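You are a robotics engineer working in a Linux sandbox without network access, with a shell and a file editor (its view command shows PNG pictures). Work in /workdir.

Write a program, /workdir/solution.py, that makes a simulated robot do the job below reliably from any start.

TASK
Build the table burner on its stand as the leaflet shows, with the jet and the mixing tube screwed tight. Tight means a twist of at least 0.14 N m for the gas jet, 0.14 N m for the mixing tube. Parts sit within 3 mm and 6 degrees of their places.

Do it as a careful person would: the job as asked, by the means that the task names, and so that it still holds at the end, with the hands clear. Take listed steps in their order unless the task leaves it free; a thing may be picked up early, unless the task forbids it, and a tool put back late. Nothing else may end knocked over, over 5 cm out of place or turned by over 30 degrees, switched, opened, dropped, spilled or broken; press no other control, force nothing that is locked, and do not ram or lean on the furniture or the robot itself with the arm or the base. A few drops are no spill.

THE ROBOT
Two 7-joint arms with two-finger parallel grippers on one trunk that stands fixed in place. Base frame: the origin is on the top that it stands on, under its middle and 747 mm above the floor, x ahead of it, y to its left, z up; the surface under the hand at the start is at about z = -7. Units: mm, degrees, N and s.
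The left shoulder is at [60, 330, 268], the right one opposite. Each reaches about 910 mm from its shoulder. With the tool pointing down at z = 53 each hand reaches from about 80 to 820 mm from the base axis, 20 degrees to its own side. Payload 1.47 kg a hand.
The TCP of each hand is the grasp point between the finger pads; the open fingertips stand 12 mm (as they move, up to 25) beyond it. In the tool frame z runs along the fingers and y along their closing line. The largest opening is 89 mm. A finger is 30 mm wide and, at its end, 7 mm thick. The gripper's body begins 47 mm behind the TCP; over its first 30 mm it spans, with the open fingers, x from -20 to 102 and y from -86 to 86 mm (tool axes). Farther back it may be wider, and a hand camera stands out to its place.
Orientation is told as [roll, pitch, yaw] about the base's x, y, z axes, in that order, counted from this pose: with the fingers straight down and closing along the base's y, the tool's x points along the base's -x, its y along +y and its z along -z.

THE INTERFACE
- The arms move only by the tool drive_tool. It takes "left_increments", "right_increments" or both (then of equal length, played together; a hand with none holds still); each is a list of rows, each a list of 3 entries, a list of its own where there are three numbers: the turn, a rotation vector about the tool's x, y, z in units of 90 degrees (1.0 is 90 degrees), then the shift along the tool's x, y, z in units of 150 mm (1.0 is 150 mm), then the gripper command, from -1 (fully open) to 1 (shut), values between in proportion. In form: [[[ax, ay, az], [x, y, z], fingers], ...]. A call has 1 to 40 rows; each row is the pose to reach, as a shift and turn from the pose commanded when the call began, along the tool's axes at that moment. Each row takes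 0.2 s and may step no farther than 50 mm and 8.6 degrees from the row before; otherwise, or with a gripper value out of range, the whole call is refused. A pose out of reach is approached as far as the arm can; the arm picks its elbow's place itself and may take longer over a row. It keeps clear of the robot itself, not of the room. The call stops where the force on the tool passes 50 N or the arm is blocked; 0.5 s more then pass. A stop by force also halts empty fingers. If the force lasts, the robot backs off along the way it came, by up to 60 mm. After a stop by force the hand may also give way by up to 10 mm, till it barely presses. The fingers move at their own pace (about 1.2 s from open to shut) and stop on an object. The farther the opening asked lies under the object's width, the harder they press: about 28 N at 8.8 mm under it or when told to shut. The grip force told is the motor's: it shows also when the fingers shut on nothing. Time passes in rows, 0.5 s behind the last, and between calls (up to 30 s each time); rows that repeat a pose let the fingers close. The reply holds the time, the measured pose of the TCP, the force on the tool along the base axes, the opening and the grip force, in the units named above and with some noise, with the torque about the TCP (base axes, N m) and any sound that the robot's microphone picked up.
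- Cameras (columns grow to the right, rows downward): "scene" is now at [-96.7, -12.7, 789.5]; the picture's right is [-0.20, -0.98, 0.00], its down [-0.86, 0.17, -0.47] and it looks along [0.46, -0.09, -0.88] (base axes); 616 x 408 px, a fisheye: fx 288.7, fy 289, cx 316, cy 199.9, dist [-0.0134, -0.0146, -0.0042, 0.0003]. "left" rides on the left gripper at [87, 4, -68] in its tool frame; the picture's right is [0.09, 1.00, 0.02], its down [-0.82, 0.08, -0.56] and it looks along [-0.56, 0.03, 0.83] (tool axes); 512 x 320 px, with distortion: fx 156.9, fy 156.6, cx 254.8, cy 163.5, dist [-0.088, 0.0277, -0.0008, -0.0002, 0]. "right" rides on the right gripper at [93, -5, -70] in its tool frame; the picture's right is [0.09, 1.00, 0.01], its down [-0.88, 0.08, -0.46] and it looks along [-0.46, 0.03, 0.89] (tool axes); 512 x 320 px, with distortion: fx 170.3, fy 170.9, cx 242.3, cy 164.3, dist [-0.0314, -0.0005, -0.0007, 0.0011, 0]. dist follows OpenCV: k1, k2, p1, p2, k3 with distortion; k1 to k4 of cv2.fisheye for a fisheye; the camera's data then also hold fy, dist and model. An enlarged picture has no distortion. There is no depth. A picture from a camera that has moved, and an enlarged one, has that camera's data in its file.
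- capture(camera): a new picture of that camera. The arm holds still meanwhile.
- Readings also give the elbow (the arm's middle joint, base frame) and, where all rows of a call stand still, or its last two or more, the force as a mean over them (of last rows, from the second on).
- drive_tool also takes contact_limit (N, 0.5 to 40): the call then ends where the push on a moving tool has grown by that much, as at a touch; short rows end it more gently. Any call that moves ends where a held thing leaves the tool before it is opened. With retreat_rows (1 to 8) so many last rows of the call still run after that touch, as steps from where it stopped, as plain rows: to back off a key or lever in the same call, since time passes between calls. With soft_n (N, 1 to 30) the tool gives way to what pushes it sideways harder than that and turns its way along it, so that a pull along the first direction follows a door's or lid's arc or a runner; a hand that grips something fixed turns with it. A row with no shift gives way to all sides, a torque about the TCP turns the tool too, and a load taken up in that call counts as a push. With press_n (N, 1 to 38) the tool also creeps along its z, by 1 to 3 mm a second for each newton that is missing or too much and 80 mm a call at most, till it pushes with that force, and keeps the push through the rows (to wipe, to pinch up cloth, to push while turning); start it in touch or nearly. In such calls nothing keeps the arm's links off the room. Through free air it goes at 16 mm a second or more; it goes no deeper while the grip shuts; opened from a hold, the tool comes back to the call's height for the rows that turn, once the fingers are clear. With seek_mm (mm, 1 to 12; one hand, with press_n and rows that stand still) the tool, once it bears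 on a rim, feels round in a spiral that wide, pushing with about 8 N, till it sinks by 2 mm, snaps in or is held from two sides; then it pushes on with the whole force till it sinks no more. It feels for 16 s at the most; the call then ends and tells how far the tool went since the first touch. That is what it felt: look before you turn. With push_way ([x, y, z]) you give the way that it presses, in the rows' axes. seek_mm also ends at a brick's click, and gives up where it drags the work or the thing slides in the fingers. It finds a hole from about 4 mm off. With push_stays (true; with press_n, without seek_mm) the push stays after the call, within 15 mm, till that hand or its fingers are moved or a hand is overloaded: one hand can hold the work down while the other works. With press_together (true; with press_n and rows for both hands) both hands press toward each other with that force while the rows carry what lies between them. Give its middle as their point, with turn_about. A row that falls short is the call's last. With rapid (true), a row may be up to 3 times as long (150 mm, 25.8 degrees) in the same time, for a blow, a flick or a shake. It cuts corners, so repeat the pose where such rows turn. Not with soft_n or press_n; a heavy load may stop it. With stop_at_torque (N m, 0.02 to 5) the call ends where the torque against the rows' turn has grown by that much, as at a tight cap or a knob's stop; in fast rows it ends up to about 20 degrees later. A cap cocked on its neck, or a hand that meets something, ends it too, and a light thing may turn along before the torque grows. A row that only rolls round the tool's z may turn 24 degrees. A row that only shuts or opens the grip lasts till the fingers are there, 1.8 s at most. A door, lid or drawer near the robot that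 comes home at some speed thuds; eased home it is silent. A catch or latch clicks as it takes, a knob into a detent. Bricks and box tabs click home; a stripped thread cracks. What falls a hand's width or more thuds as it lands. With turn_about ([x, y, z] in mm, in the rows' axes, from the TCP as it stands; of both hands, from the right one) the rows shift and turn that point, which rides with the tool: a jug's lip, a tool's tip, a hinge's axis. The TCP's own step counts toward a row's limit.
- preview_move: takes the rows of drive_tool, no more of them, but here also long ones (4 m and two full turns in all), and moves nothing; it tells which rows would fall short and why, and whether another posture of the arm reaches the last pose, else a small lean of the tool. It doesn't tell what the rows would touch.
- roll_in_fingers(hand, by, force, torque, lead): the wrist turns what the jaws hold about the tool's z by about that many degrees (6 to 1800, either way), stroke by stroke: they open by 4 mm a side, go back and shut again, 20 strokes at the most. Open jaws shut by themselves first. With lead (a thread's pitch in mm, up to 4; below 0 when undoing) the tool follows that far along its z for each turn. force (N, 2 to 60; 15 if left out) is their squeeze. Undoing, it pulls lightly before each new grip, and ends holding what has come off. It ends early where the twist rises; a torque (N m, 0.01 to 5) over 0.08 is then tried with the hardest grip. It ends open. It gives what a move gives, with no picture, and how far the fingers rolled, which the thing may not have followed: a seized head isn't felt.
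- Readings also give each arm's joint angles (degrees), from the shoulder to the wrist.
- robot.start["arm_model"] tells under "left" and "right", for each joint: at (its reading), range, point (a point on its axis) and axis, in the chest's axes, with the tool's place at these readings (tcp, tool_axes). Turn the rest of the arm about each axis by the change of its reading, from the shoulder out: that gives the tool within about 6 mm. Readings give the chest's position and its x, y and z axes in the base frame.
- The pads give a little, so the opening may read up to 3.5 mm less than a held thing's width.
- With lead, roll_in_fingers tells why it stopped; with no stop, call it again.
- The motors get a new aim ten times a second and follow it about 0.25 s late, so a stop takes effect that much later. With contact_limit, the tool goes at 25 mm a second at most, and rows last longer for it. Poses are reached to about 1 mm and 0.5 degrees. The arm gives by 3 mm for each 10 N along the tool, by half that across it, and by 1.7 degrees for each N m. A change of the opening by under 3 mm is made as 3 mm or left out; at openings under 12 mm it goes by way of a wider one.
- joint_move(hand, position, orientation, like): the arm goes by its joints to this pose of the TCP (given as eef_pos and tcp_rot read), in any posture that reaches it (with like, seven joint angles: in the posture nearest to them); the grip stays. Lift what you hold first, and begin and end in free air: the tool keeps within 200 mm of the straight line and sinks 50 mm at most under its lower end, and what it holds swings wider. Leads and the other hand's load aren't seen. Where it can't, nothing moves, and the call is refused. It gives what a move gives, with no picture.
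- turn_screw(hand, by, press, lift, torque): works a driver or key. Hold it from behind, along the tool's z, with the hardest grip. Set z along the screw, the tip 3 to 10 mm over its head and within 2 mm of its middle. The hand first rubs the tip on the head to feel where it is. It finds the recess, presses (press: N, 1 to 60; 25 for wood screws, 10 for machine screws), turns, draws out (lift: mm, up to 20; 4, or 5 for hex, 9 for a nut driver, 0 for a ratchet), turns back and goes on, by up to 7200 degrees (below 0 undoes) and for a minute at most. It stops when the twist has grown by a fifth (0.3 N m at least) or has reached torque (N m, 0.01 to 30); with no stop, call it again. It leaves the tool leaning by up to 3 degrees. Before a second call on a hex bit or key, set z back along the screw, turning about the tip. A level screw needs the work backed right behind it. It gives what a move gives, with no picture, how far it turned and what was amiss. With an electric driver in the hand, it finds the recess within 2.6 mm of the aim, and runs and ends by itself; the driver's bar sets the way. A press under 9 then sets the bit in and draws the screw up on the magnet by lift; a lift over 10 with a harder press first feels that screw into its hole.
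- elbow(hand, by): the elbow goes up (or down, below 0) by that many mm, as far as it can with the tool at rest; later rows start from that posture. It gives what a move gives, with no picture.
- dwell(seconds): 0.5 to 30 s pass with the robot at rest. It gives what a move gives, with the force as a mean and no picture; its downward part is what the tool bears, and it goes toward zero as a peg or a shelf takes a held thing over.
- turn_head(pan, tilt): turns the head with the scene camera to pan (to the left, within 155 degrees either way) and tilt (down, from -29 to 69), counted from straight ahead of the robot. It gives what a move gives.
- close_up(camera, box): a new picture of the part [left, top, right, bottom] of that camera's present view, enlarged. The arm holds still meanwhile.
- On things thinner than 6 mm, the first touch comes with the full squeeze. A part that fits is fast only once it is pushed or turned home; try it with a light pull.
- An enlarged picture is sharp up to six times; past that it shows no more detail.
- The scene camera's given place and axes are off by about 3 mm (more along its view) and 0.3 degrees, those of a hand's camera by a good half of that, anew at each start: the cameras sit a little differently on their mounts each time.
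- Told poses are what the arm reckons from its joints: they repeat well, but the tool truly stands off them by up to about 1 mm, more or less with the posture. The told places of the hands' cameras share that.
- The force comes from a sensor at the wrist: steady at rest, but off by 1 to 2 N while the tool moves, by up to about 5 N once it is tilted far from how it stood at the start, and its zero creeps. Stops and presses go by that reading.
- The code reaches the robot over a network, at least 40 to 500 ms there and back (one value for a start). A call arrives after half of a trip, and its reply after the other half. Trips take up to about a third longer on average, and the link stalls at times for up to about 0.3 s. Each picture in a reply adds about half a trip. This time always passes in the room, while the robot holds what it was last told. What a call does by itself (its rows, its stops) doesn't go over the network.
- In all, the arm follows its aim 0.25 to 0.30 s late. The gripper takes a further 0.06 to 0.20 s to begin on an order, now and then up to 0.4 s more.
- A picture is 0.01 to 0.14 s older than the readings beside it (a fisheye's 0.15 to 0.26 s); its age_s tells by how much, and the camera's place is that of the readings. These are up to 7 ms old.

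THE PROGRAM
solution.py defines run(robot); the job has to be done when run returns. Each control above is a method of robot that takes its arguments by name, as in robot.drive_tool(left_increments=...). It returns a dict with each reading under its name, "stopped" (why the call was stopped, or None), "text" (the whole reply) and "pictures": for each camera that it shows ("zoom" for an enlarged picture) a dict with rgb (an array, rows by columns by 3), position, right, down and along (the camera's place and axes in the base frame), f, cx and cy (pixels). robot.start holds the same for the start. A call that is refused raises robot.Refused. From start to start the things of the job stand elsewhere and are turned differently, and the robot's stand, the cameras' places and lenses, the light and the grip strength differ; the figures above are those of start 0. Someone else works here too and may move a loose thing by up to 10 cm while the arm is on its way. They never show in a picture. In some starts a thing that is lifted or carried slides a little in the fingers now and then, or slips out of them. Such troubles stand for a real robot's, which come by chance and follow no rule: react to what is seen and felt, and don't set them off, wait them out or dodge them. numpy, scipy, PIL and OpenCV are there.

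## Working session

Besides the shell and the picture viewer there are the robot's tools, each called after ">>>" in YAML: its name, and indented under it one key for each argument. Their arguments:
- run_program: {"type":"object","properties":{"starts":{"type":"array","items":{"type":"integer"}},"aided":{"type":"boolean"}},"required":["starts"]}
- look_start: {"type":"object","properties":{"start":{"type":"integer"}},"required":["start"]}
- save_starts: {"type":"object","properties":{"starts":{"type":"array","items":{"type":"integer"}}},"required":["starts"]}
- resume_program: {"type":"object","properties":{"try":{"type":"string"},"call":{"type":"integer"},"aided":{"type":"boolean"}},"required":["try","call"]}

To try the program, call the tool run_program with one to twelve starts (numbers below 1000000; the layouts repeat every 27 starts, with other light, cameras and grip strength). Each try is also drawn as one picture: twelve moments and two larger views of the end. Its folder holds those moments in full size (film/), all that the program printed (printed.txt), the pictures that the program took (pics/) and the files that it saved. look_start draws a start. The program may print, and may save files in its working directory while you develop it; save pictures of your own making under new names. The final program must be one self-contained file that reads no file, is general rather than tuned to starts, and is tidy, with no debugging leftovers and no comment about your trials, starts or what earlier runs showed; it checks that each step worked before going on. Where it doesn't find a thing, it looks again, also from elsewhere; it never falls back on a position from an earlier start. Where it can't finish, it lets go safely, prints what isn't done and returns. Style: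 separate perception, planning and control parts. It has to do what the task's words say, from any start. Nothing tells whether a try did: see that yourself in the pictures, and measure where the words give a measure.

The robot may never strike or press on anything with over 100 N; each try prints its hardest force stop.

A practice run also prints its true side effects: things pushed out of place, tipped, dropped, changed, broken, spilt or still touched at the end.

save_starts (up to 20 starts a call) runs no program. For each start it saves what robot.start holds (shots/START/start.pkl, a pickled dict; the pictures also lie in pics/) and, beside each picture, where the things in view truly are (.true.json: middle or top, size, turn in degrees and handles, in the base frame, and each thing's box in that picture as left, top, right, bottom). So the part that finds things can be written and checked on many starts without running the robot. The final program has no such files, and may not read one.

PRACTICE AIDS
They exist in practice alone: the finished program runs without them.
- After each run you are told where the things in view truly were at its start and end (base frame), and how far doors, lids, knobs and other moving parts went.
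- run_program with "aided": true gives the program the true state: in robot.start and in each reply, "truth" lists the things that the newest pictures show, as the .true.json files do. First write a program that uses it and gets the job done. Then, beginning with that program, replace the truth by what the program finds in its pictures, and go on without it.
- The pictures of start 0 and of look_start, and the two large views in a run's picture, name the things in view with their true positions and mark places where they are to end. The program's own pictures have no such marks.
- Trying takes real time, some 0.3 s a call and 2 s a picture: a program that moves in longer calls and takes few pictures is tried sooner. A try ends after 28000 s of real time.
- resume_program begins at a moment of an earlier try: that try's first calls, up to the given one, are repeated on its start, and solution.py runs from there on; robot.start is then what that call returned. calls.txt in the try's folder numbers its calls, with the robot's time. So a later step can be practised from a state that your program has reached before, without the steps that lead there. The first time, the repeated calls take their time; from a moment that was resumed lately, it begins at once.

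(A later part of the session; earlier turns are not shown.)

```bash
cd /workdir/dev; wc -l src/*.py debug.py; cat build.sh; cat src/50_control.py
```

```text
   109 src/10_head.py
    59 src/20_catalog.py
   352 src/30_perception.py
   212 src/35_survey.py
   502 src/40_planning.py
   202 src/50_control.py
   424 src/60_job.py
   103 debug.py
  1963 total
#!/bin/bash
cd /workdir/dev; cat src/[0-9]*.py > sol.py
if [ "$1" = dev ]; then cat sol.py debug.py > ../solution.py; elif [ "$1" = final ]; then cp sol.py ../solution.py; fi
python3 -c "import sol"
# ----------------------------------------------------------------------------------------------
# Control: the calls to the robot, and what its replies tell.
# ----------------------------------------------------------------------------------------------

TOOL_AT_ZERO = np.diag([-1.0, 1.0, -1.0])


class Camera:
    """Takes enlarged pictures of places in the room."""

    def __init__(self, robot, name):
        self.robot, self.name, self.lens = robot, name, robot.start["pictures"][name]
        self.correction = Frame(np.zeros(3))

    def enlarge(self, frame, point, reach):
        """A picture of all within reach of the point, with the camera standing at frame."""
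        facing = Frame.along(point, point - frame.origin, frame.axes[:, 0])
        local = frame.to_local(facing.to_world(reach * np.array([direction(angle) for angle in range(0, 360, 45)])))
        off_axis = np.minimum(np.arctan2(np.hypot(local[:, 0], local[:, 1]), local[:, 2]), 1.1)
        radius = off_axis if self.lens["model"] == "fisheye" else np.tan(off_axis)
        radius = radius * (1 + self.lens["dist"][0] * np.minimum(radius, 1) ** 2)
        pixels = (self.lens["cx"], self.lens["cy"]) + self.lens["f"] * radius[:, None] * unit(local[:, :2])
        size = np.array(self.lens["rgb"].shape[1::-1])
        low = np.clip(pixels.min(0), 0, size - 24)
        box = [int(edge) for edge in (*low, *np.clip(pixels.max(0), low + 24, size))]
        return self.robot.close_up(camera=self.name, box=box)["pictures"]["zoom"]


class Arm:
    """One arm with its gripper and hand camera."""

    def __init__(self, robot, side):
        start = robot.start
        self.robot, self.side, self.camera = robot, side, Camera(robot, side)
        self.chain = Chain(start["arm_model"][side],
                           Frame(np.array(start["chest position"]), np.array(start["chest axes"]).T))
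        self._read(start)
        self.asked_opening, self.grip = self.opening, None
        self.mount = self.tool.inverse() @ camera_frame(self.camera.lens)

    def _read(self, reply):
        """Takes in a reply's readings; returns why the call was stopped, if it was."""
        def reading(name):
            return np.array(reply[f"{self.side}_{name}"], float)

        turn = Rotation.from_euler("xyz", reading("tcp_rot"), degrees=True).as_matrix()
        self.tool = Frame(reading("eef_pos"), turn @ TOOL_AT_ZERO)
        self.posture, self.force = reading("joint angles"), reading("ft_force")
        self.opening, self.squeeze = float(reading("grip_width")), float(reading("grasp_force"))
        return reply["stopped"]

    def _call(self, control, **arguments):
        try:
            return self._read(control(**arguments))
        except self.robot.Refused as refusal:
            raise NoWay(f"the robot refused a move: {refusal}") from refusal

    def _row(self, goal, share=1.0):
        fingers = float(np.clip(1 - 2 * self.asked_opening / FULL_OPENING, -1, 1))
        return [(self.tool.turn_to(goal) * share / 90).tolist(),
                (self.tool.to_local(goal.origin) * share / 150).tolist(), fingers]

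    def _rows(self, goal, step):
        count = int(np.clip(math.ceil(max(self.tool.distance_to(goal) / step, self.tool.angle_to(goal) / 6)), 1, 38))
        return [self._row(goal, share) for share in np.arange(1, count + 1) / count]

    def _drive(self, rows, **options):
        return self._call(self.robot.drive_tool, **{f"{self.side}_increments": rows}, **options)

    def _drive_freely(self, rows):
        stopped = self._drive(rows + rows[-1:])
        if stopped:
            raise Setback(f"the {self.side} hand was stopped: {stopped}")

    def _can_drive(self, rows):
        return "fall short" not in self.robot.preview_move(**{f"{self.side}_increments": rows})["text"]

    def holds(self):
        return self.squeeze > 3

    def settle(self, seconds=0.5):
        self._call(self.robot.dwell, seconds=seconds)

    def can_glide(self, goal):
        return self._can_drive(self._rows(goal, 30))

    def glide(self, goal, step=25.0):
        """Moves the tool in a straight line through free air."""
        for leeway in (1.5, 4):
            self._drive_freely(self._rows(goal, step))
            if self.tool.distance_to(goal) < leeway:
                return
        raise Setback(f"the {self.side} hand fell short")

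    def feel(self, goal, force, step):
        """Moves the tool in a straight line, but stops at a push of that force; tells whether it stopped."""
        rows = self._rows(goal, step)
        return bool(self._drive(rows + rows[-1:], contact_limit=force))

    def swing(self, posture):
        """Goes to a posture by the joints."""
        goal = self.chain.tool(posture)
        orientation = Rotation.from_matrix(goal.axes @ TOOL_AT_ZERO).as_euler("xyz", degrees=True)
        stopped = self._call(self.robot.joint_move, hand=self.side, position=goal.origin.tolist(),
                             orientation=orientation.tolist(), like=[float(angle) for angle in posture])
        if stopped or self.tool.distance_to(goal) > 10:
            raise Setback(f"the {self.side} arm was stopped: {stopped}")

    def carry(self, posture):
        """Goes to a posture like swing, but at a gentle pace wherever rows can follow the same way."""
        way = [self.chain.tool(between) for between in np.linspace(self.posture, posture, 300)]
        paces = np.cumsum([max(a.distance_to(b) / 14, a.angle_to(b) / 6) for a, b in zip(way, way[1:])])
        stops = [way[k + 1] for k in np.searchsorted(paces, np.arange(1, paces[-1]))] + way[-1:]
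        for first in range(0, len(stops), 25):
            rows = [self._row(stop) for stop in stops[first:first + 25]]
            if not self._can_drive(rows):
                break
            self._drive_freely(rows)
        if abs(self.posture - posture).max() > 10 or self.tool.distance_to(way[-1]) > 5:
            self.swing(posture)

    def set_opening(self, opening):
        self.asked_opening = min(opening, FULL_OPENING)
        self._drive(self._rows(self.tool, 1) * 3)

    def screw(self, angle, torque):
        """Turns what stands between the jaws on its thread; tells whether the twist rose to the torque."""
        stopped = self._call(self.robot.roll_in_fingers, hand=self.side, by=angle, torque=torque,
                             lead=math.copysign(THREAD_PITCH, angle))
        self.asked_opening = self.opening
        return "rose to the torque" in (stopped or "")

    def look(self, point, reach):
        return View(self.camera.enlarge(self.tool @ self.mount, point, reach), self.camera.correction)


class Motion:
    """Carries out the planner's moves, with one arm at work and the other out of the way."""

    def __init__(self, robot, bench):
        self.bench, self.arms = bench, {side: Arm(robot, side) for side in SIDES}
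        self.planner = Planner(bench, {side: arm.chain for side, arm in self.arms.items()},
                               lambda side: self.arms[side].posture)

    def _load(self, arm):
        """The balls that cover the hand and what it holds, and the held part."""
        balls = hand_balls(arm.opening, fingertip_reach(arm.opening))
        if not arm.grip:
            return balls, None
        return np.r_[balls, solid_balls(self.bench.solid(arm.grip.part), arm.grip.in_hand)], arm.grip.part

    def travel(self, arm, posture):
        for stop in self.planner.route(arm.side, posture, *self._load(arm)):
            (arm.carry if arm.grip else arm.swing)(stop)

    def park(self, *arms):
        """Swings the arms to the sides, where they hide nothing from the scene camera."""
        for arm in arms or self.arms.values():
            goal = np.r_[PARK_POSTURE, np.clip(arm.posture[6], -150, 150)]
            if abs(goal - arm.posture)[:6].max() < 10:
                continue
            if self.bench.leaflet:
                self.travel(arm, goal)
            else:
                arm.swing(goal)

    def enter(self, moves, purpose):
        """Goes to the entry of the first move that works out; returns the arm and that move."""
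        tried = []
        for move in moves:
            if len(tried) == 8:
                break
            if any(side == move.side and abs(posture - move.posture).max() < 15 for side, posture in tried):
                continue
            tried.append((move.side, move.posture))
            arm = self.arms[move.side]
            self.park(*(other for other in self.arms.values() if other is not arm))
            with contextlib.suppress(NoWay):
                self._go_to_entry(arm, move)
                if move.goal is move.entry or arm.can_glide(move.goal):
                    return arm, move
        raise NoWay(f"neither arm can {purpose}")

    def _go_to_entry(self, arm, move):
        distance, angle = arm.tool.distance_to(move.entry), arm.tool.angle_to(move.entry)
        if distance > 20 or angle > 20 or abs(arm.posture - move.posture).max() > 25:
            self.travel(arm, move.posture)
            arm.settle()
        elif distance > 3 or angle > 2:
            arm.glide(move.entry)

    def withdraw(self, arm):
        """Takes the hand straight out of the work: upward with a load, else back along its fingers."""
        balls, part = self._load(arm)
        arm.glide(self.planner.way_out(arm.tool, balls, UP if part else -arm.tool.axis, part), 12)

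    def release(self, arm):
        arm.set_opening(arm.grip.width + JAW_PLAY)
        arm.grip = None
        self.withdraw(arm)
```

```bash
cd /workdir/dev; cat src/40_planning.py
```

```text
# ----------------------------------------------------------------------------------------------
# Planning: grasps, places, postures and routes that keep the arm clear of everything.
# ----------------------------------------------------------------------------------------------

FULL_OPENING = 89.0
JAW_PLAY = 12.0             # how much wider than a part the jaws are as they come and go
PAD_HALF_WIDTH, PAD_LENGTH = 15.0, 38.0
PARK_POSTURE = (35, -50, -42, 128, -30, 95)
RIGHTING_LEANS = (12, 19, 25, 32, 45, 55, 63)       # of the hand, toward the top end of a lying part


def fingertip_reach(opening):
    """How far the fingertips stand beyond the TCP; they swing on links as they shut."""
    return math.sqrt(55 ** 2 - (opening / 2 - 9) ** 2) - 30


def finger_points(opening, tip):
    """Points on the edges and faces of both fingers, in the tool frame."""
    section = [(thickness, back) for back in (0, 5) for thickness in (0, 7)]
    section += [(thickness, back) for back in (11, 20, 30, 40, 52) for thickness in (0, 15)]
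    return np.array([(x, side * (opening / 2 + thickness), tip - back) for side in (-1, 1)
                     for x in np.linspace(-PAD_HALF_WIDTH, PAD_HALF_WIDTH, 5) for thickness, back in section])


@functools.lru_cache
def hand_balls(opening, tip):
    """Balls (x, y, z, radius) that cover the hand, in the tool frame."""
    knuckles = [(x, side * (opening / 2 + out), z, 18) for side in (-1, 1) for x in (-6, 6)
                for out, z in ((12, -35), (26, -50), (26, -70), (12, -90))]
    palm = [(0, y, -76, 28) for y in (-25, 0, 25)]
    camera = [(x, 0, z, 27) for x, z in ((45, -76), (68, -70), (88, -64), (88, -84), (70, -110), (50, -130))]
    body = [(0, 0, z, 58) for z in (-125, -165, -205)]
    return np.r_[np.pad(finger_points(opening, tip), ((0, 0), (0, 1))), knuckles, palm, camera, body]


def solid_balls(solid, pose):
    """Balls that cover a held part."""
    rings = [(radius * math.cos(angle), radius * math.sin(angle), height)
             for share in (0, 0.33, 0.67) for radius, height in solid.corners + share * solid.sides
             for angle in np.radians(range(0, 360, 45))]
    return np.pad(pose.to_world(np.unique(np.round(np.array(rings) / 4) * 4, axis=0)), ((0, 0), (0, 1)))


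def tool_for_look(mount, point, yaw, lean, distance):
    """The tool frame from which the hand camera sees the point past the fingers."""
    axes = Frame.along(point, -UP, -direction(yaw)).axes @ turn_about((0, 1, 0), lean)
    return Frame(point - axes @ (mount.origin + distance * direction(180, 30)), axes)


def rolled(pose, step):
    """A standing pose in all its turns about its own axis."""
    return [pose.facing(direction(yaw)) for yaw in range(0, 360, step)]


class Chain:
    """The kinematics of one arm. All methods work on batches of postures."""
    WILLINGNESS = np.array([1, 1, 0.3, 1, 1, 1, 6])     # how readily each joint moves in a search
    MARGINS = np.array([12, 8, 12, 2, 12, 8, 18])       # kept from the ends of each joint's range

    def __init__(self, model, chest):
        self.zero = np.array(model["at"])
        self.low, self.high = np.array(model["range"]).T
        self.points = chest.to_world(np.array(model["point"] + [model["tcp"]]))
        self.axes = unit(model["axis"]) @ chest.axes.T
        self.tool_axes = chest.axes @ Rotation.from_matrix(np.array(model["tool_axes"]).T).as_matrix()
        self.shoulder = self.points[0]

    def forward(self, postures):
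        """The joints' places with the TCP as the last, the joints' axes, and the tool's axes."""
        angles = np.radians(np.atleast_2d(postures) - self.zero)
        turn = np.tile(np.eye(3), (len(angles), 1, 1))
        points, axes = [np.tile(self.shoulder, (len(angles), 1))], []
        for k, axis in enumerate(self.axes):
            axes.append(turn @ axis)
            cross, angle = np.cross(np.eye(3), axis), angles[:, k, None, None]
            turn = turn @ (np.eye(3) + np.sin(angle) * cross + (1 - np.cos(angle)) * (cross @ cross))
            points.append(points[-1] + turn @ (self.points[k + 1] - self.points[k]))
        return np.stack(points, 1), np.stack(axes, 1), turn @ self.tool_axes

    def tool(self, posture):
        points, _, axes = self.forward(posture)
        return Frame(points[0, -1], axes[0])

    def seeds(self, tool):
        """Postures to search from: facing the tool, with the elbow swung to various places."""
        x, y, _ = tool.at(-250) - self.shoulder
        facing = math.degrees(math.atan2(y, x)) * self.axes[0, 2]
        lean = np.interp(math.hypot(x, y), (150, 650), (-25, 50))
        return [(facing - 0.8 * swing, lean, swing, 145 - lean, 0, 45, 0) for swing in (0, -35, 35, -75, 75)]

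    def solve(self, tools, seeds):
        """The posture for each tool frame that is found from its seed, and its strain; infinite where it fails."""
        origins, axes = np.array([tool.origin for tool in tools]), np.array([tool.axes for tool in tools])
        postures = np.array(seeds, float)
        for _ in range(22):
            points, joint_axes, tool_axes = self.forward(postures)
            turns = Rotation.from_matrix(axes @ tool_axes.transpose(0, 2, 1)).as_rotvec()
            misses = np.c_[(origins - points[:, -1]) / 300, turns]
            effects = np.dstack([np.cross(joint_axes, points[:, -1:] - points[:, :-1]) / 300, joint_axes])
            willing = effects * self.WILLINGNESS[:, None] ** 2
            system = effects.transpose(0, 2, 1) @ willing + 0.002 * np.eye(6)
            steps = np.degrees(willing @ np.linalg.solve(system, misses[..., None]))[..., 0]
            steps[:, :6] /= np.maximum(abs(steps[:, :6]).max(1, keepdims=True) / 25, 1)
            postures[:, :6] = np.clip(postures + steps, self.low, self.high)[:, :6]
            postures[:, 6] = (postures[:, 6] + steps[:, 6] + 180) % 360 - 180
        room = np.minimum(postures - self.low, self.high - postures) - self.MARGINS
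        agility = np.linalg.svd(effects, compute_uv=False)[:, -1]
        strain = np.exp(-np.maximum(room, 0) / 12).sum(1) + 0.15 / (agility + 1e-6)
        strain += (postures[:, 2] / 100) ** 2 + (postures[:, 4] / 130) ** 2
        good = (np.linalg.norm(misses, axis=1) < 0.004) & (room.min(1) > 0) & (agility > 0.08)
        return postures, np.where(good, strain, np.inf)


class Room:
    """Distances to all that the arm must not touch."""
    FLOOR_GAIN = 5.0        # heights are known well, so a gap over the table or a board counts this many times
    SIDE_ROOM = 340.0       # how far the arms may go outward of their shoulders
    MAST_RADIUS, BASE_RADIUS, PLATE_SIDE = 90.0, 72.0, 160.0

    def __init__(self, bench, shoulders, without=()):
        self.bench, self.shoulders, self.things = bench, shoulders, bench.others(*without)

    def _furniture(self, points):
        """The leaflet, the wall that it leans on, and the bounds at the sides."""
        leaflet = self.bench.leaflet
        x, y, z = leaflet.frame.to_local(points).T
        slope = unit((-LEAFLET_HEIGHT, 0.9 * LEAFLET_DEPTH))
        yield np.max([slope[0] * (x + leaflet.depth / 2) + slope[1] * z, abs(y) - leaflet.width / 2,
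                      z - LEAFLET_HEIGHT * leaflet.width], axis=0)
        corners = leaflet.frame.to_world(np.array([(leaflet.depth, side * leaflet.width, 0) for side in (-1, 1)]) / 2)
        yield np.max(corners[:, 0] - 0.15 * abs(points[:, 1:2] - corners[:, 1]), axis=1) - points[:, 0]
        yield abs(self.shoulders[0][1]) + self.SIDE_ROOM - abs(points[:, 1])

    def _robot(self, points):
        """The camera mast, which leans back, and the arms' columns on their plates."""
        yield np.hypot(points[:, 0] + 0.25 * points[:, 2], points[:, 1]) - self.MAST_RADIUS
        for shoulder in self.shoulders:
            offset = points - shoulder
            yield np.maximum(np.linalg.norm(offset[:, :2], axis=1), offset[:, 2]) - self.BASE_RADIUS
            yield np.maximum(abs(offset[:, :2]).max(1) - self.PLATE_SIDE / 2, self.FLOOR_GAIN * points[:, 2])

    def _floor(self, points, radii):
        over_table = points[:, 2] - radii - self.bench.table
        yield self.FLOOR_GAIN * over_table
        for board in self.bench.boards:
            over_board = over_table - BOARD_HEIGHT * self.bench.scale
            yield np.maximum(board.outside_by(points) - radii, self.FLOOR_GAIN * over_board)

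    def gaps(self, centres, radii, far=60.0):
        """The least gap, up to far, for each line of balls."""
        points = centres.reshape(-1, 3)
        radii = np.broadcast_to(radii, centres.shape[:-1]).ravel()
        gaps = np.min([*self._furniture(points), *self._robot(points)], axis=0) - radii
        gaps = np.min([gaps, *self._floor(points, radii)], axis=0, initial=far)
        for solid, pose in self.things:
            apart = np.linalg.norm(points - solid.middle(pose), axis=1) - solid.extent
            near = apart - radii < gaps
            gaps[near] = np.minimum(gaps[near], solid.distance(pose, points[near]) - radii[near])
        return gaps.reshape(len(centres), -1).min(1)

    def hand_gaps(self, tools, balls):
        return self.gaps(np.array([tool.to_world(balls[:, :3]) for tool in tools]), balls[:, 3])

    def arm_gaps(self, chain, postures, balls):
        """The least gap of arm and hand in each posture, counting the arm's own shoulder housing."""
        points, axes, tool_axes = chain.forward(postures)
        links = np.stack([points[:, 2], points[:, 6]] + [points[:, 3] + share * (points[:, 4] - points[:, 3])
                                                         for share in np.linspace(0, 1, 5)], 1)
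        hand = points[:, -1:] + balls[:, :3] @ tool_axes.transpose(0, 2, 1)
        centres, radii = np.concatenate([links, hand], 1), np.r_[[62.0] * links.shape[1], balls[:, 3]]
        housing = chain.shoulder - 70 * axes[:, 1] * chain.axes[0, 2]
        own = np.min(np.linalg.norm(centres - housing[:, None], axis=2) - radii, axis=1) - self.BASE_RADIUS
        return np.minimum(self.gaps(centres, radii), own)


@dataclass
class Grip:
    """How the jaws hold a part."""
    part: Part
    width: float
    in_hand: Frame          # the part's frame in the tool frame
    cost: float = 0.0
    for_fitting: bool = False


@dataclass
class Move:
    """Go by the joints to the entry, and from there in a straight line to the goal."""
    side: str
    posture: np.ndarray
    entry: Frame
    goal: Frame
    cost: float
    grip: Grip = None


def crowding(gaps):
    """What it costs to work with so little room."""
    return np.where(gaps > 0, 8 * np.exp(-np.maximum(gaps, 0) / 5) + np.exp(-np.maximum(gaps, 0) / 25), np.inf)


def grip_from_above(part, scale, band, offset=0):
    """The grip along the axis, which may lie off the pads' middle."""
    radius, low, _ = scale * np.array(band)
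    foot = low + fingertip_reach(2 * radius)
    return Grip(part, 2 * radius, Frame.along((offset, 0, foot), -UP, (1, 0, 0)), 0.15 * abs(offset), True)


def floor_gap(solid, grip, up):
    """How far the hand stays over a floor on which the held part rests; up is given in the tool frame."""
    balls = hand_balls(grip.width + JAW_PLAY, fingertip_reach(grip.width))
    depth = solid.depth_under_middle(direction(0, angle_between(grip.in_hand.axis, up)))
    return np.min((balls[:, :3] - solid.middle(grip.in_hand)) @ up - balls[:, 3]) + depth


def release_height(gap):
    """How far over the floor a part has to be let go, where the fingers reach lower than it does."""
    return np.clip(1.5 - gap, 0, 6)


def slanted_grips(part, scale, slant):
    """Grips in which the axis crosses the pads at a slant, with a long enough line of contact."""
    solid, axis = Solid(part, scale), -direction(0, slant)
    for band, offset, bite in itertools.product(part.bands, (-10, -5, 0, 5, 10), (4, 8, 14, 22)):
        radius, low, high = scale * np.array(band)
        tip = fingertip_reach(2 * radius)
        in_hand = Frame.along(np.array([offset, 0, tip - bite]) - axis * (low + high) / 2, axis, (1e-3, 0, -1))
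        x, _, z = in_hand.to_world(np.arange(low, high)[:, None] * UP).T
        contact = np.sum((abs(x) < PAD_HALF_WIDTH - 1) & (z < tip - 1) & (z > tip - PAD_LENGTH))
        balls = hand_balls(2 * radius, tip)
        play = min(np.min(solid.distance(in_hand.shifted(error * axis), balls[:, :3]) - balls[:, 3])
                   for error in (-2.5, 2.5))
        if contact >= 7 and play > -0.5:
            grip = Grip(part, 2 * radius, in_hand, 18 / contact + 2 / bite)
            if abs(slant) < 90:
                grip.cost += np.interp(floor_gap(solid, grip, axis), (-5.5, -4, 2.5), (6, 2, 0))
            yield grip


def righting_grips(part, scale):
    """For several leans of the hand, the best grip in which to take the lying part and stand it up."""
    solid = Solid(part, scale)
    for lean, sign in itertools.product(RIGHTING_LEANS, (-1, 1)):
        up = -direction(0, -sign * lean)
        yield from sorted(slanted_grips(part, scale, sign * (part.tilts[0] - lean)),
                          key=lambda grip: grip.cost + crowding(Room.FLOOR_GAIN * floor_gap(solid, grip, up)))[:1]


def endwise_grips(part, solid, pose):
    """Grips on the two ends of a lying part, for where there is no room at its sides."""
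    tilt, way = angle_between(pose.axis, UP), unit(pose.axis * (1, 1, 0))
    ahead, behind = (solid.depth_under_middle(direction(0, 90 + sign * tilt)) for sign in (1, -1))
    width, centre = ahead + behind, solid.middle(pose) + way * (ahead - behind) / 2
    grips = []
    for sign, lean, offset, bite in itertools.product((-1, 1), (-25, 0, 25), (-7, 0, 7), (3, 8)):
        tool = Frame.along(centre, turn_about(way, lean) @ -UP, sign * np.cross(way, UP))
        tool = tool.shifted(tool.axes @ (offset, 0, bite - fingertip_reach(min(width, FULL_OPENING))))
        grips.append(Grip(part, width, tool.inverse() @ pose, 4 + 0.15 * abs(offset) + 2 / bite))
    return grips if width + JAW_PLAY < FULL_OPENING else []


class Planner:
    """Chooses moves from the bench as it is known and the postures in which the arms stand."""
    STAND_OFF, TRAVEL_GAP = 55.0, 22.0

    def __init__(self, bench, chains, postures):
        self.bench, self.chains, self.postures = bench, chains, postures
        self._places = {}

    def room(self, *without):
        return Room(self.bench, [chain.shoulder for chain in self.chains.values()], without)

    def _moves(self, side, entries, goals, costs, balls, room, most=None):
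        """The moves that this arm can make, cheapest first, each with the index of its goal."""
        chain = self.chains[side]
        options = [(k, seed) for k in np.argsort(costs)[:most] if np.isfinite(costs[k])
                   for seed in chain.seeds(goals[k])]
        if not options:
            return []
        indices, seeds = zip(*options)
        at_goal, goal_strain = chain.solve([goals[k] for k in indices], seeds)
        at_entry, entry_strain = chain.solve([entries[k] for k in indices], at_goal)
        totals = np.take(costs, indices) + np.maximum(goal_strain, entry_strain)
        totals += np.linalg.norm((at_entry - self.postures(side)) * (1, 1, 1, 1, 1, 1, 0.5), axis=1) / 200
        totals[abs(at_entry - at_goal).max(1) > 50] = np.inf
        alive = np.flatnonzero(np.isfinite(totals))
        if len(alive):
            totals[alive] += 0.5 * crowding(room.arm_gaps(chain, at_goal[alive], balls[balls[:, 3] > 0]))
            totals[alive] += 0.5 * crowding(room.arm_gaps(chain, at_entry[alive], balls))
        moves = {}
        for option in np.argsort(totals):
            k = indices[option]
            if np.isfinite(totals[option]) and k not in moves:
                moves[k] = Move(side, at_entry[option], entries[k], goals[k], totals[option])
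        return list(moves.items())

    def _visits(self, side, tools, balls, room):
        return dict(self._moves(side, tools, tools, crowding(room.hand_gaps(tools, balls) - 10), balls, room))

    def viewpoints(self, side, tools):
        """Ways to bring the open hand to any of the tool frames, best first."""
        balls = hand_balls(FULL_OPENING, fingertip_reach(FULL_OPENING))
        return list(self._visits(side, tools, balls, self.room()).values())

    def _grasps(self, part, options, sides=SIDES):
        """Moves for the (grip, frame of the part) options, cheapest first."""
        solid, room, found = self.bench.solid(part), self.room(part), []
        for width in {grip.width for grip, _ in options}:
            grips, frames = zip(*(option for option in options if option[0].width == width))
            tip = fingertip_reach(width)
            balls = hand_balls(width + JAW_PLAY, tip)
            goals = [frame @ grip.in_hand.inverse() for grip, frame in zip(grips, frames)]
            overlaps = [tip - solid.middle(grip.in_hand)[2] + solid.depth_under_middle(grip.in_hand.axis)
                        for grip in grips]
            entries = [goal.shifted(-goal.axis * (overlap + self.STAND_OFF)) for goal, overlap in zip(goals, overlaps)]
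            gaps = np.min([room.hand_gaps([goal.shifted(share * (entry.origin - goal.origin))
                                           for goal, entry in zip(goals, entries)], balls)
                           for share in (0, 0.3, 0.65)], axis=0)
            costs = crowding(gaps) + [grip.cost + 4 * abs(goal.axes[2, 1]) for grip, goal in zip(grips, goals)]
            cheapest = {(frames[k], *np.round(goals[k].axes, 2).flat): k for k in np.argsort(-costs)}
            costs[np.setdiff1d(range(len(costs)), list(cheapest.values()))] = np.inf
            for side in sides:
                found += [replace(move, grip=grips[k]) for k, move in
                          self._moves(side, entries, goals, costs, balls, room)]
        return sorted(found, key=lambda move: move.cost)

    def _straight_options(self, part):
        """The pairs of a grip and a frame of the part in which the hand comes down along the part's axis."""
        pose = self.bench.poses[part]
        grips = [grip_from_above(part, self.bench.scale, part.bands[0], offset) for offset in (0, -7, 7)]
        return list(itertools.product(grips, rolled(pose, 10))) if angle_between(pose.axis, UP) < 12 else []

    def _slanted_options(self, part):
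        """The other pairs of a grip and a frame of the part in which the hand comes from somewhere above."""
        pose, solid = self.bench.poses[part], self.bench.solid(part)
        if is_standing(pose):
            frames, leans, options = rolled(pose, 20), (12, 25, 45, 63), []
        else:
            frames = [end.facing(turn_about(end.axis, flip + roll) @ UP)
                      for end in [pose] + [solid.reversed(pose)] * part.reversible
                      for flip in (0, 180) for roll in (-15, 0, 15)]
            leans = (-25, -12, 0, *RIGHTING_LEANS)
            options = [(grip, pose) for grip in endwise_grips(part, solid, pose)]
        for lean, sign in itertools.product(leans, (-1, 1)):
            slant = sign * (angle_between(pose.axis, UP) - lean)
            options += itertools.product(slanted_grips(part, self.bench.scale, slant), frames)
        return [(grip, frame) for grip, frame in options if (frame.axes @ grip.in_hand.axes[2])[2] < -0.35]

    def grasps(self, part):
        """Ways to take the part, best first: so that it can be fitted, or else put down better."""
        plans = self._plans(part, self._straight_options(part))
        if not any(plan.cost < 8 for plan in plans):
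            plans += self._plans(part, self._slanted_options(part))
        return sorted(plans, key=lambda plan: plan.cost)

    def _plans(self, part, options):
        """The better grasps among the options, with the cost of what follows them added."""
        plans, sequels = [], {}
        for move in self._grasps(part, options):
            if len(plans) > 8 and move.cost + 3 > min(plan.cost for plan in plans) and not move.grip.for_fitting:
                break
            kind = (move.side, move.grip.width, *np.round(move.grip.in_hand.axis, 2))
            if kind not in sequels:
                sequels[kind] = self._sequel(move.side, move.grip)
            cost, for_fitting = sequels[kind]
            if np.isfinite(cost):
                plans.append(replace(move, cost=move.cost + cost, grip=replace(move.grip, for_fitting=for_fitting)))
        return plans

    def _sequel(self, side, grip):
        """What it costs to go on from a grip, and whether the part is then fitted at once."""
        if angle_between(grip.in_hand.axis, -UP) < (5 if grip.part.threaded else 30):
            fittings = self.fittings(side, grip)
            if fittings:
                return fittings[0].cost, True
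        return min((move.cost for move in self.set_downs(side, grip)), default=np.inf), False

    def _screwing_grip(self, part):
        return grip_from_above(part, self.bench.scale, max(part.bands))

    def screw_holds(self, part):
        """Ways to bring the jaws round the widest wall of a part that stands on its thread."""
        upright = Frame(np.r_[self.bench.middle(part.host)[:2], self.bench.poses[part].origin[2]])
        return self._grasps(part, [(self._screwing_grip(part), frame) for frame in rolled(upright, 10)])

    def in_the_sweep(self, part):
        """The loose parts that the hand would brush while it screws this one."""
        bench, grip = self.bench, self._screwing_grip(part)
        balls = hand_balls(grip.width + JAW_PLAY, fingertip_reach(grip.width))
        swept = np.array([(frame @ grip.in_hand.inverse()).to_world(balls[:, :3])
                          for frame in rolled(Frame(bench.seat(part)), 10)])
        later = [other for other in BUILD_ORDER[BUILD_ORDER.index(part) + 1:] if other in bench.poses]
        return [other for other in later
                if np.min(bench.solid(other).distance(bench.poses[other], swept) - balls[:, 3]) < 5]

    def _placings(self, side, grip, frames, rise, margin, further_costs=0.0):
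        """Moves that bring the held part down to any of the frames, cheapest first."""
        room = self.room(grip.part)
        balls = hand_balls(grip.width + JAW_PLAY, fingertip_reach(grip.width))
        goals = [frame @ grip.in_hand.inverse() for frame in frames]
        drops = release_height(np.array([np.min(goal.to_world(balls[:, :3])[:, 2] - balls[:, 3]) for goal in goals])
                               - self.bench.ground(np.array([frame.origin for frame in frames])))
        goals = [goal.shifted(drop * UP) for goal, drop in zip(goals, drops)]
        entries = [goal.shifted(rise * UP) for goal in goals]
        gaps = np.minimum(room.hand_gaps(goals, balls),
                          room.hand_gaps([goal.shifted(-self.STAND_OFF * goal.axis) for goal in goals], balls))
        costs = crowding(gaps - margin) + 0.4 * drops + further_costs
        return [move for _, move in self._moves(side, entries, goals, costs, balls, room, most=100)]

    def _free_spots(self, part, side):
        """Level places with room all round, within easy reach of the arm."""
        bench = self.bench
        spots = grid_around(np.array([330.0, 0, 0]), 450, 15)
        spots = spots[spots[:, 0] > 170]
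        spots[:, 2] = bench.ground(spots)
        reach = np.linalg.norm((spots - self.chains[side].shoulder)[:, :2], axis=1)
        costs = 0.2 * abs(reach - 380) - self.room(part).gaps((spots + 25 * UP)[:, None], 0, far=100)
        costs[np.linalg.norm(spots - bench.poses[STAND].origin, axis=1) < 165] += 100
        for board in bench.boards:
            costs[abs(board.outside_by(spots)) < 45] += 100
        chosen = []
        for _ in range(4):
            chosen.append(spots[np.argmin(costs)])
            costs[np.linalg.norm(spots - chosen[-1], axis=1) < 60] += 100
        return chosen

    def _resting_places(self, part, side):
        """Frames in which the part may be left on a free spot, and what it costs to go on from each."""
        solid, scale, spots = self.bench.solid(part), self.bench.scale, self._free_spots(part, side)
        standing, grip = [], grip_from_above(part, scale, part.bands[0])
        for frames in (rolled(Frame(spot), 20) for spot in spots):
            for move in self._grasps(part, [(grip, frame) for frame in frames])[:1]:
                standing += [(frame, move.cost) for frame in frames]
        places = standing + [(solid.reversed(frame), cost + 30) for frame, cost in standing]
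        lying = [solid.centred(spot + solid.depth_under_middle(axis) * UP, axis).facing(UP)
                 for spot in spots for axis in (direction(yaw, part.tilts[0]) for yaw in range(0, 360, 20))]
        for grip in righting_grips(part, scale):
            for onward in self._leavings(side, grip, standing)[:1]:
                places += [(move.goal @ grip.in_hand, move.cost + onward.cost + 1)
                           for move in self._grasps(part, [(grip, frame) for frame in lying], [side])[:30]]
        return places

    def _leavings(self, side, grip, places):
        """Moves that leave the held part in any of the places, with the hand on the side that its x points to."""
        grip = replace(grip, in_hand=grip.in_hand.facing((1e-3, 0, -1)))
        places = [(frame, cost) for frame, cost in places if (frame.axes @ grip.in_hand.axes[2])[2] < 0]
        if not places:
            return []
        frames, costs = zip(*places)
        return self._placings(side, grip, frames, 45, 2, costs)

    def set_downs(self, side, grip):
        """Ways to stand the held part on a free spot, or else to leave it so that it is easy to stand up."""
        key = (grip.part, side, *(pose for _, pose in self.bench.others(grip.part)))
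        if key not in self._places:
            self._places[key] = self._resting_places(grip.part, side)
        return self._leavings(side, grip, self._places[key])

    def fittings(self, side, grip, toward=None):
        """Ways to lower the held part onto its seat; with toward, so that one of its holes faces that way."""
        seat = Frame(self.bench.seat(grip.part))
        frames = rolled(seat, 10)
        if toward is not None:
            frames = [seat.facing(turn_about(UP, angle) @ toward) for angle in range(0, 360, 90)]
        headroom = 20 + self.bench.solid(grip.part).length / 4
        return self._placings(side, grip, frames, self.bench.burner_top() + headroom - seat.origin[2], -8)

    def way_out(self, tool, balls, way, *without):
        """The nearest pose along that way in which the hand is well clear, or else the clearest."""
        tools = [tool.shifted(distance * way) for distance in range(50, 140, 20)]
        return tools[np.argmax(np.minimum(self.room(*without).hand_gaps(tools, balls), self.TRAVEL_GAP + 8))]

    def _passable(self, chain, start, goal, balls, room, least):
        steps = np.linspace(start, goal, math.ceil(abs(goal - start).max() / 2.5) + 2)
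        tcps = chain.forward(steps)[0][:, -1]
        detour = np.linalg.norm(tcps - np.linspace(tcps[0], tcps[-1], len(tcps)), axis=1).max()
        if detour > 150 or tcps[:, 2].min() < min(tcps[0, 2], tcps[-1, 2]) - 30:
            return False
        gaps = room.arm_gaps(chain, steps, balls)
        from_ends = np.minimum(gaps[0] + 2 * np.arange(len(gaps)), gaps[-1] + 2 * np.arange(len(gaps))[::-1])
        return bool(np.all(gaps >= np.minimum(from_ends - 6, least)))

    def route(self, side, goal, balls, *without):
        """Postures that lead to the goal in joint moves, with up to two stopovers."""
        chain, room, start = self.chains[side], self.room(*without), self.postures(side)
        ends = [start, goal, (start + goal) / 2]
        shifts = np.array([(0, 0, 70), (0, 0, 160), (0, 0, 260), (-80, 0, 110), (120, 0, 110)])
        raised = [(chain.tool(end).shifted(shift), end) for end in ends
                  for shift in (*shifts, -70 * chain.tool(end).axis)]
        stopovers = list(chain.solve(*zip(*raised))[0])
        stopovers += [np.r_[swing, PARK_POSTURE[1:], end[6]] for swing in (35, 70) for end in ends]
        stopovers = list(itertools.compress(stopovers, room.arm_gaps(chain, stopovers, balls) > self.TRAVEL_GAP))
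        nodes = [start, goal] + stopovers
        paths = [(0, *via, 1) for count in range(3) for via in itertools.permutations(range(2, len(nodes)), count)]
        paths.sort(key=lambda path: sum(20 + np.linalg.norm(nodes[a] - nodes[b]) for a, b in zip(path, path[1:])))
        passable = functools.cache(lambda a, b, least: self._passable(chain, nodes[a], nodes[b], balls, room, least))
        for least, path in itertools.product((self.TRAVEL_GAP, 6), paths):
            if all(passable(a, b, least) for a, b in zip(path, path[1:])):
                return [nodes[k] for k in path[1:]]
        raise NoWay(f"the {side} arm has no clear way")
```

```bash
cd /workdir/dev; cat src/10_head.py src/20_catalog.py; cat t9.py
```

```text
"""Builds the table burner on its stand.

The file has five parts: the catalog of what is known about the parts, perception (pictures to
poses), planning (poses to collision-free arm postures), control (postures to robot calls) and
the job, which ties them together. Lengths are in mm and angles in degrees.
"""
import collections
import contextlib
import functools
import itertools
import math
from dataclasses import dataclass, field, replace

import cv2
import numpy as np
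from scipy.spatial.transform import Rotation

UP = np.array([0.0, 0.0, 1.0])
SIDES = ("left", "right")


class Setback(Exception):
    """A step did not work out; it may be tried again."""


class NoWay(Setback):
    """A move cannot be made, and nothing has moved."""


def unit(vectors):
    vectors = np.asarray(vectors, float)
    return vectors / np.maximum(np.linalg.norm(vectors, axis=-1, keepdims=True), 1e-12)


def direction(azimuth, tilt=90.0):
    """The unit vector that leans from the vertical by tilt toward an azimuth."""
    azimuth, tilt = math.radians(azimuth), math.radians(tilt)
    return np.array([math.cos(azimuth) * math.sin(tilt), math.sin(azimuth) * math.sin(tilt), math.cos(tilt)])


def angle_between(first, second):
    return math.degrees(math.acos(np.clip(unit(first) @ unit(second), -1, 1)))


def turn_about(axis, angle):
    return Rotation.from_rotvec(unit(axis) * angle, degrees=True).as_matrix()


def count_near(point, others):
    return sum(np.linalg.norm(point - other) < 15 for other in others)


def grid_around(centre, reach, step):
    """Points of a level square grid."""
    ticks = step * np.arange(-round(reach / step), round(reach / step) + 1)
    x, y = np.meshgrid(ticks, ticks)
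    return centre + np.c_[x.ravel(), y.ravel(), np.zeros(x.size)]


@dataclass(frozen=True, eq=False)
class Frame:
    """A rigid pose. A part's frame has its origin in the middle of the foot and z along the axis."""
    origin: np.ndarray
    axes: np.ndarray = field(default_factory=lambda: np.eye(3))

    @classmethod
    def along(cls, origin, axis, toward=(0.6, 0.5, 0.4)):
        """The frame with z along axis, and x as near to toward as that allows."""
        axis = unit(axis)
        across = unit(np.cross(axis, toward))
        return cls(np.asarray(origin, float), np.c_[np.cross(across, axis), across, axis])

    @property
    def axis(self):
        return self.axes[:, 2]

    def __matmul__(self, other):
        return Frame(self.to_world(other.origin), self.axes @ other.axes)

    def inverse(self):
        return Frame(-self.origin @ self.axes, self.axes.T)

    def to_world(self, points):
        return self.origin + points @ self.axes.T

    def to_local(self, points):
        return (points - self.origin) @ self.axes

    def at(self, height):
        return self.origin + height * self.axis

    def shifted(self, shift):
        return Frame(self.origin + shift, self.axes)

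    def distance_to(self, other):
        return float(np.linalg.norm(other.origin - self.origin))

    def turn_to(self, other):
        """The rotation vector, in this frame's axes, that leads to the other frame."""
        return Rotation.from_matrix(self.axes.T @ other.axes).as_rotvec(degrees=True)

    def angle_to(self, other):
        return float(np.linalg.norm(self.turn_to(other)))

    def facing(self, toward):
        """This frame, rolled about its z so that x points as nearly as it can that way."""
        return Frame.along(self.origin, self.axis, toward)


# ----------------------------------------------------------------------------------------------
# Catalog: the parts at their nominal size. The true size is measured and applied as a scale.
# ----------------------------------------------------------------------------------------------

@dataclass(frozen=True, eq=False)
class Part:
    name: str
    tint: tuple             # log red/green, blue/green and brightness, against the table
    outline: tuple          # closed (radius, height) section of the solid of revolution
    tilts: tuple = ()       # tilts, other than upright, at which it can lie on the table or a board's edge
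    bands: tuple = ()       # (radius, from height, to height) of the walls to hold; the first is for fitting
    holes: tuple = ()       # wall radius, height and radius of its four air holes
    host: "Part" = None     # the part whose top it has to meet first
    seat: float = 0.0       # height of its foot over the stand's foot, once it is home
    lean: float = 5.5       # how far it may lean there
    threaded: bool = False
    reversible: bool = False


BRASS, STEEL, COPPER, GLASS = (0.26, -0.6, -0.35), (0.01, 0.0, 0.27), (0.42, -0.3, -0.35), (-0.08, 0.0, -0.1)
CLAY, WHITE, WOOD, IRON = (0.1, -0.1, 0.38), (0.03, -0.01, 0.3), (0.28, -0.3, -0.25), (0.01, 0.06, -0.23)

STAND = Part("burner stand", IRON,
             ((0, 0), (60.5, 0), (62, 2), (62, 11), (59, 14), (50, 15), (48, 17), (22, 19), (14, 24), (14, 26),
              (11, 28), (11, 40), (13, 41), (13, 44), (5, 44), (5, 51), (4, 52), (0, 52)))
JET = Part("gas jet", STEEL,
           ((5, 0), (12.2, 0), (12.9, 0.6), (12.9, 12), (12.2, 13), (6, 13), (6, 20), (4.8, 21), (0, 21), (0, 10),
            (5, 10)),
           tilts=(90, 135), bands=((13, 3.5, 12),), host=STAND, seat=44, threaded=True)
TUBE = Part("mixing tube", BRASS,
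            ((6, 0), (14.2, 0), (15, 0.8), (15, 10.2), (14.2, 11), (11, 11), (11, 31), (8, 35), (8, 62.2),
             (7.2, 63), (6.3, 63)),
            tilts=(98, 80, 110), bands=((11, 14, 31), (8, 36, 62), (15, 1.5, 10)), holes=(11, 21, 3.5),
            host=JET, seat=57, threaded=True)
SHUTTER = Part("air shutter", COPPER,
               ((11.4, 0), (14.4, 0), (14.4, 15), (15, 15.5), (15, 19.4), (14.4, 20), (11.4, 20)),
               tilts=(90,), bands=((14.8, 10, 20), (14.5, 1, 14)), holes=(14.4, 9, 3), host=TUBE, seat=68)
GALLERY = Part("pierced gallery", BRASS,
               ((8.4, 0), (11.5, 0), (11.5, 13), (27.8, 15.5), (27.8, 31.5), (29, 34), (27, 34), (25.4, 31),
                (25.4, 18), (11.5, 18), (11.5, 36), (10, 36), (9, 34.8)),
               tilts=(86, 45, 180), bands=((28.9, 17, 34), (11.5, 1, 12)), host=TUBE, seat=105)
HEAD = Part("clay burner head", CLAY,
            ((0, 0), (8.2, 0), (8.5, 0.7), (8.5, 9.6), (10.8, 9.6), (10.8, 24.7), (10, 26), (0, 26)),
            tilts=(90, 180), bands=((11, 12.5, 25), (8.5, 1, 10)), host=GALLERY, seat=131)
MANTLE = Part("tall mantle", WHITE,
              ((11.7, 0), (15, 0), (15, 13.4), (14.2, 14), (12.5, 14), (13.6, 20.2), (11.1, 35.5), (8.5, 46),
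               (2.1, 51.7), (0, 52), (0, 47), (11.7, 13)),
              tilts=(100,), bands=((15, 2.5, 13),), host=HEAD, seat=148.5)
CHIMNEY = Part("glass chimney", GLASS, ((22.3, 0), (24.8, 0), (24.8, 110), (22.3, 110)),
               tilts=(90,), bands=((24.8, 70, 108),), host=GALLERY, seat=123, lean=2.2, reversible=True)
PEG = Part("board peg", WOOD, ((0, 0), (7.5, 0), (7.5, 11), (0, 11)))
RING = Part("board ring", WOOD, ((10, 0), (17, 0), (17, 8), (10, 8)))

BUILD_ORDER = (JET, TUBE, SHUTTER, GALLERY, HEAD, MANTLE, CHIMNEY)
BOARD_SIDE, BOARD_HEIGHT = 200.0, 10.0
LEAFLET_DEPTH, LEAFLET_HEIGHT = 0.458, 0.633        # as shares of its width
THREAD_PITCH = 1.5


from t6 import *
import json
from PIL import Image
np.set_printoptions(precision=1)
n,s=next((n,s) for n,s in surveys() if n%27==25)
b,P,q=setup(n,s)
print('true leaflet',b.leaflet.frame.origin,b.leaflet.frame.axes[:,0],b.leaflet.depth,b.leaflet.width,b.scale,b.table)
v=View(stitch(s['z4']));l=Survey(v,b).leaflet();print('seen',l.frame.origin,l.frame.axes[:,0],l.depth,l.width)
for p in BUILD_ORDER[:5]: b.poses[p]=Frame(b.seat(p));b.built.append(p)
so=b.solid(MANTLE);a=direction(94,100)
b.poses[MANTLE]=so.centred(np.array([408.5,-140,b.table+so.depth_under_middle(a)]),a)
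print('local',b.leaflet.frame.to_local(b.middle(MANTLE))+(b.leaflet.depth/2,b.leaflet.width/2,0))

for side in SIDES:
    print(side,np.array(P._free_spots(MANTLE,side)))
    pl=P._resting_places(MANTLE,side); print(collections.Counter((round(angle_between(f.axis,UP)),round(c)) for f,c in pl))
    print([(round(angle_between(g.in_hand.axis,-UP)),round(g.cost,1),round(floor_gap(so,g,g.in_hand.axis),1)) for g in righting_grips(MANTLE,b.scale)])
for m in P._grasps(MANTLE,P._slanted_options(MANTLE))[:12]: print(m.side,round(m.cost,1),m.grip.width,m.grip.in_hand.axis,P._sequel(m.side,m.grip))
```

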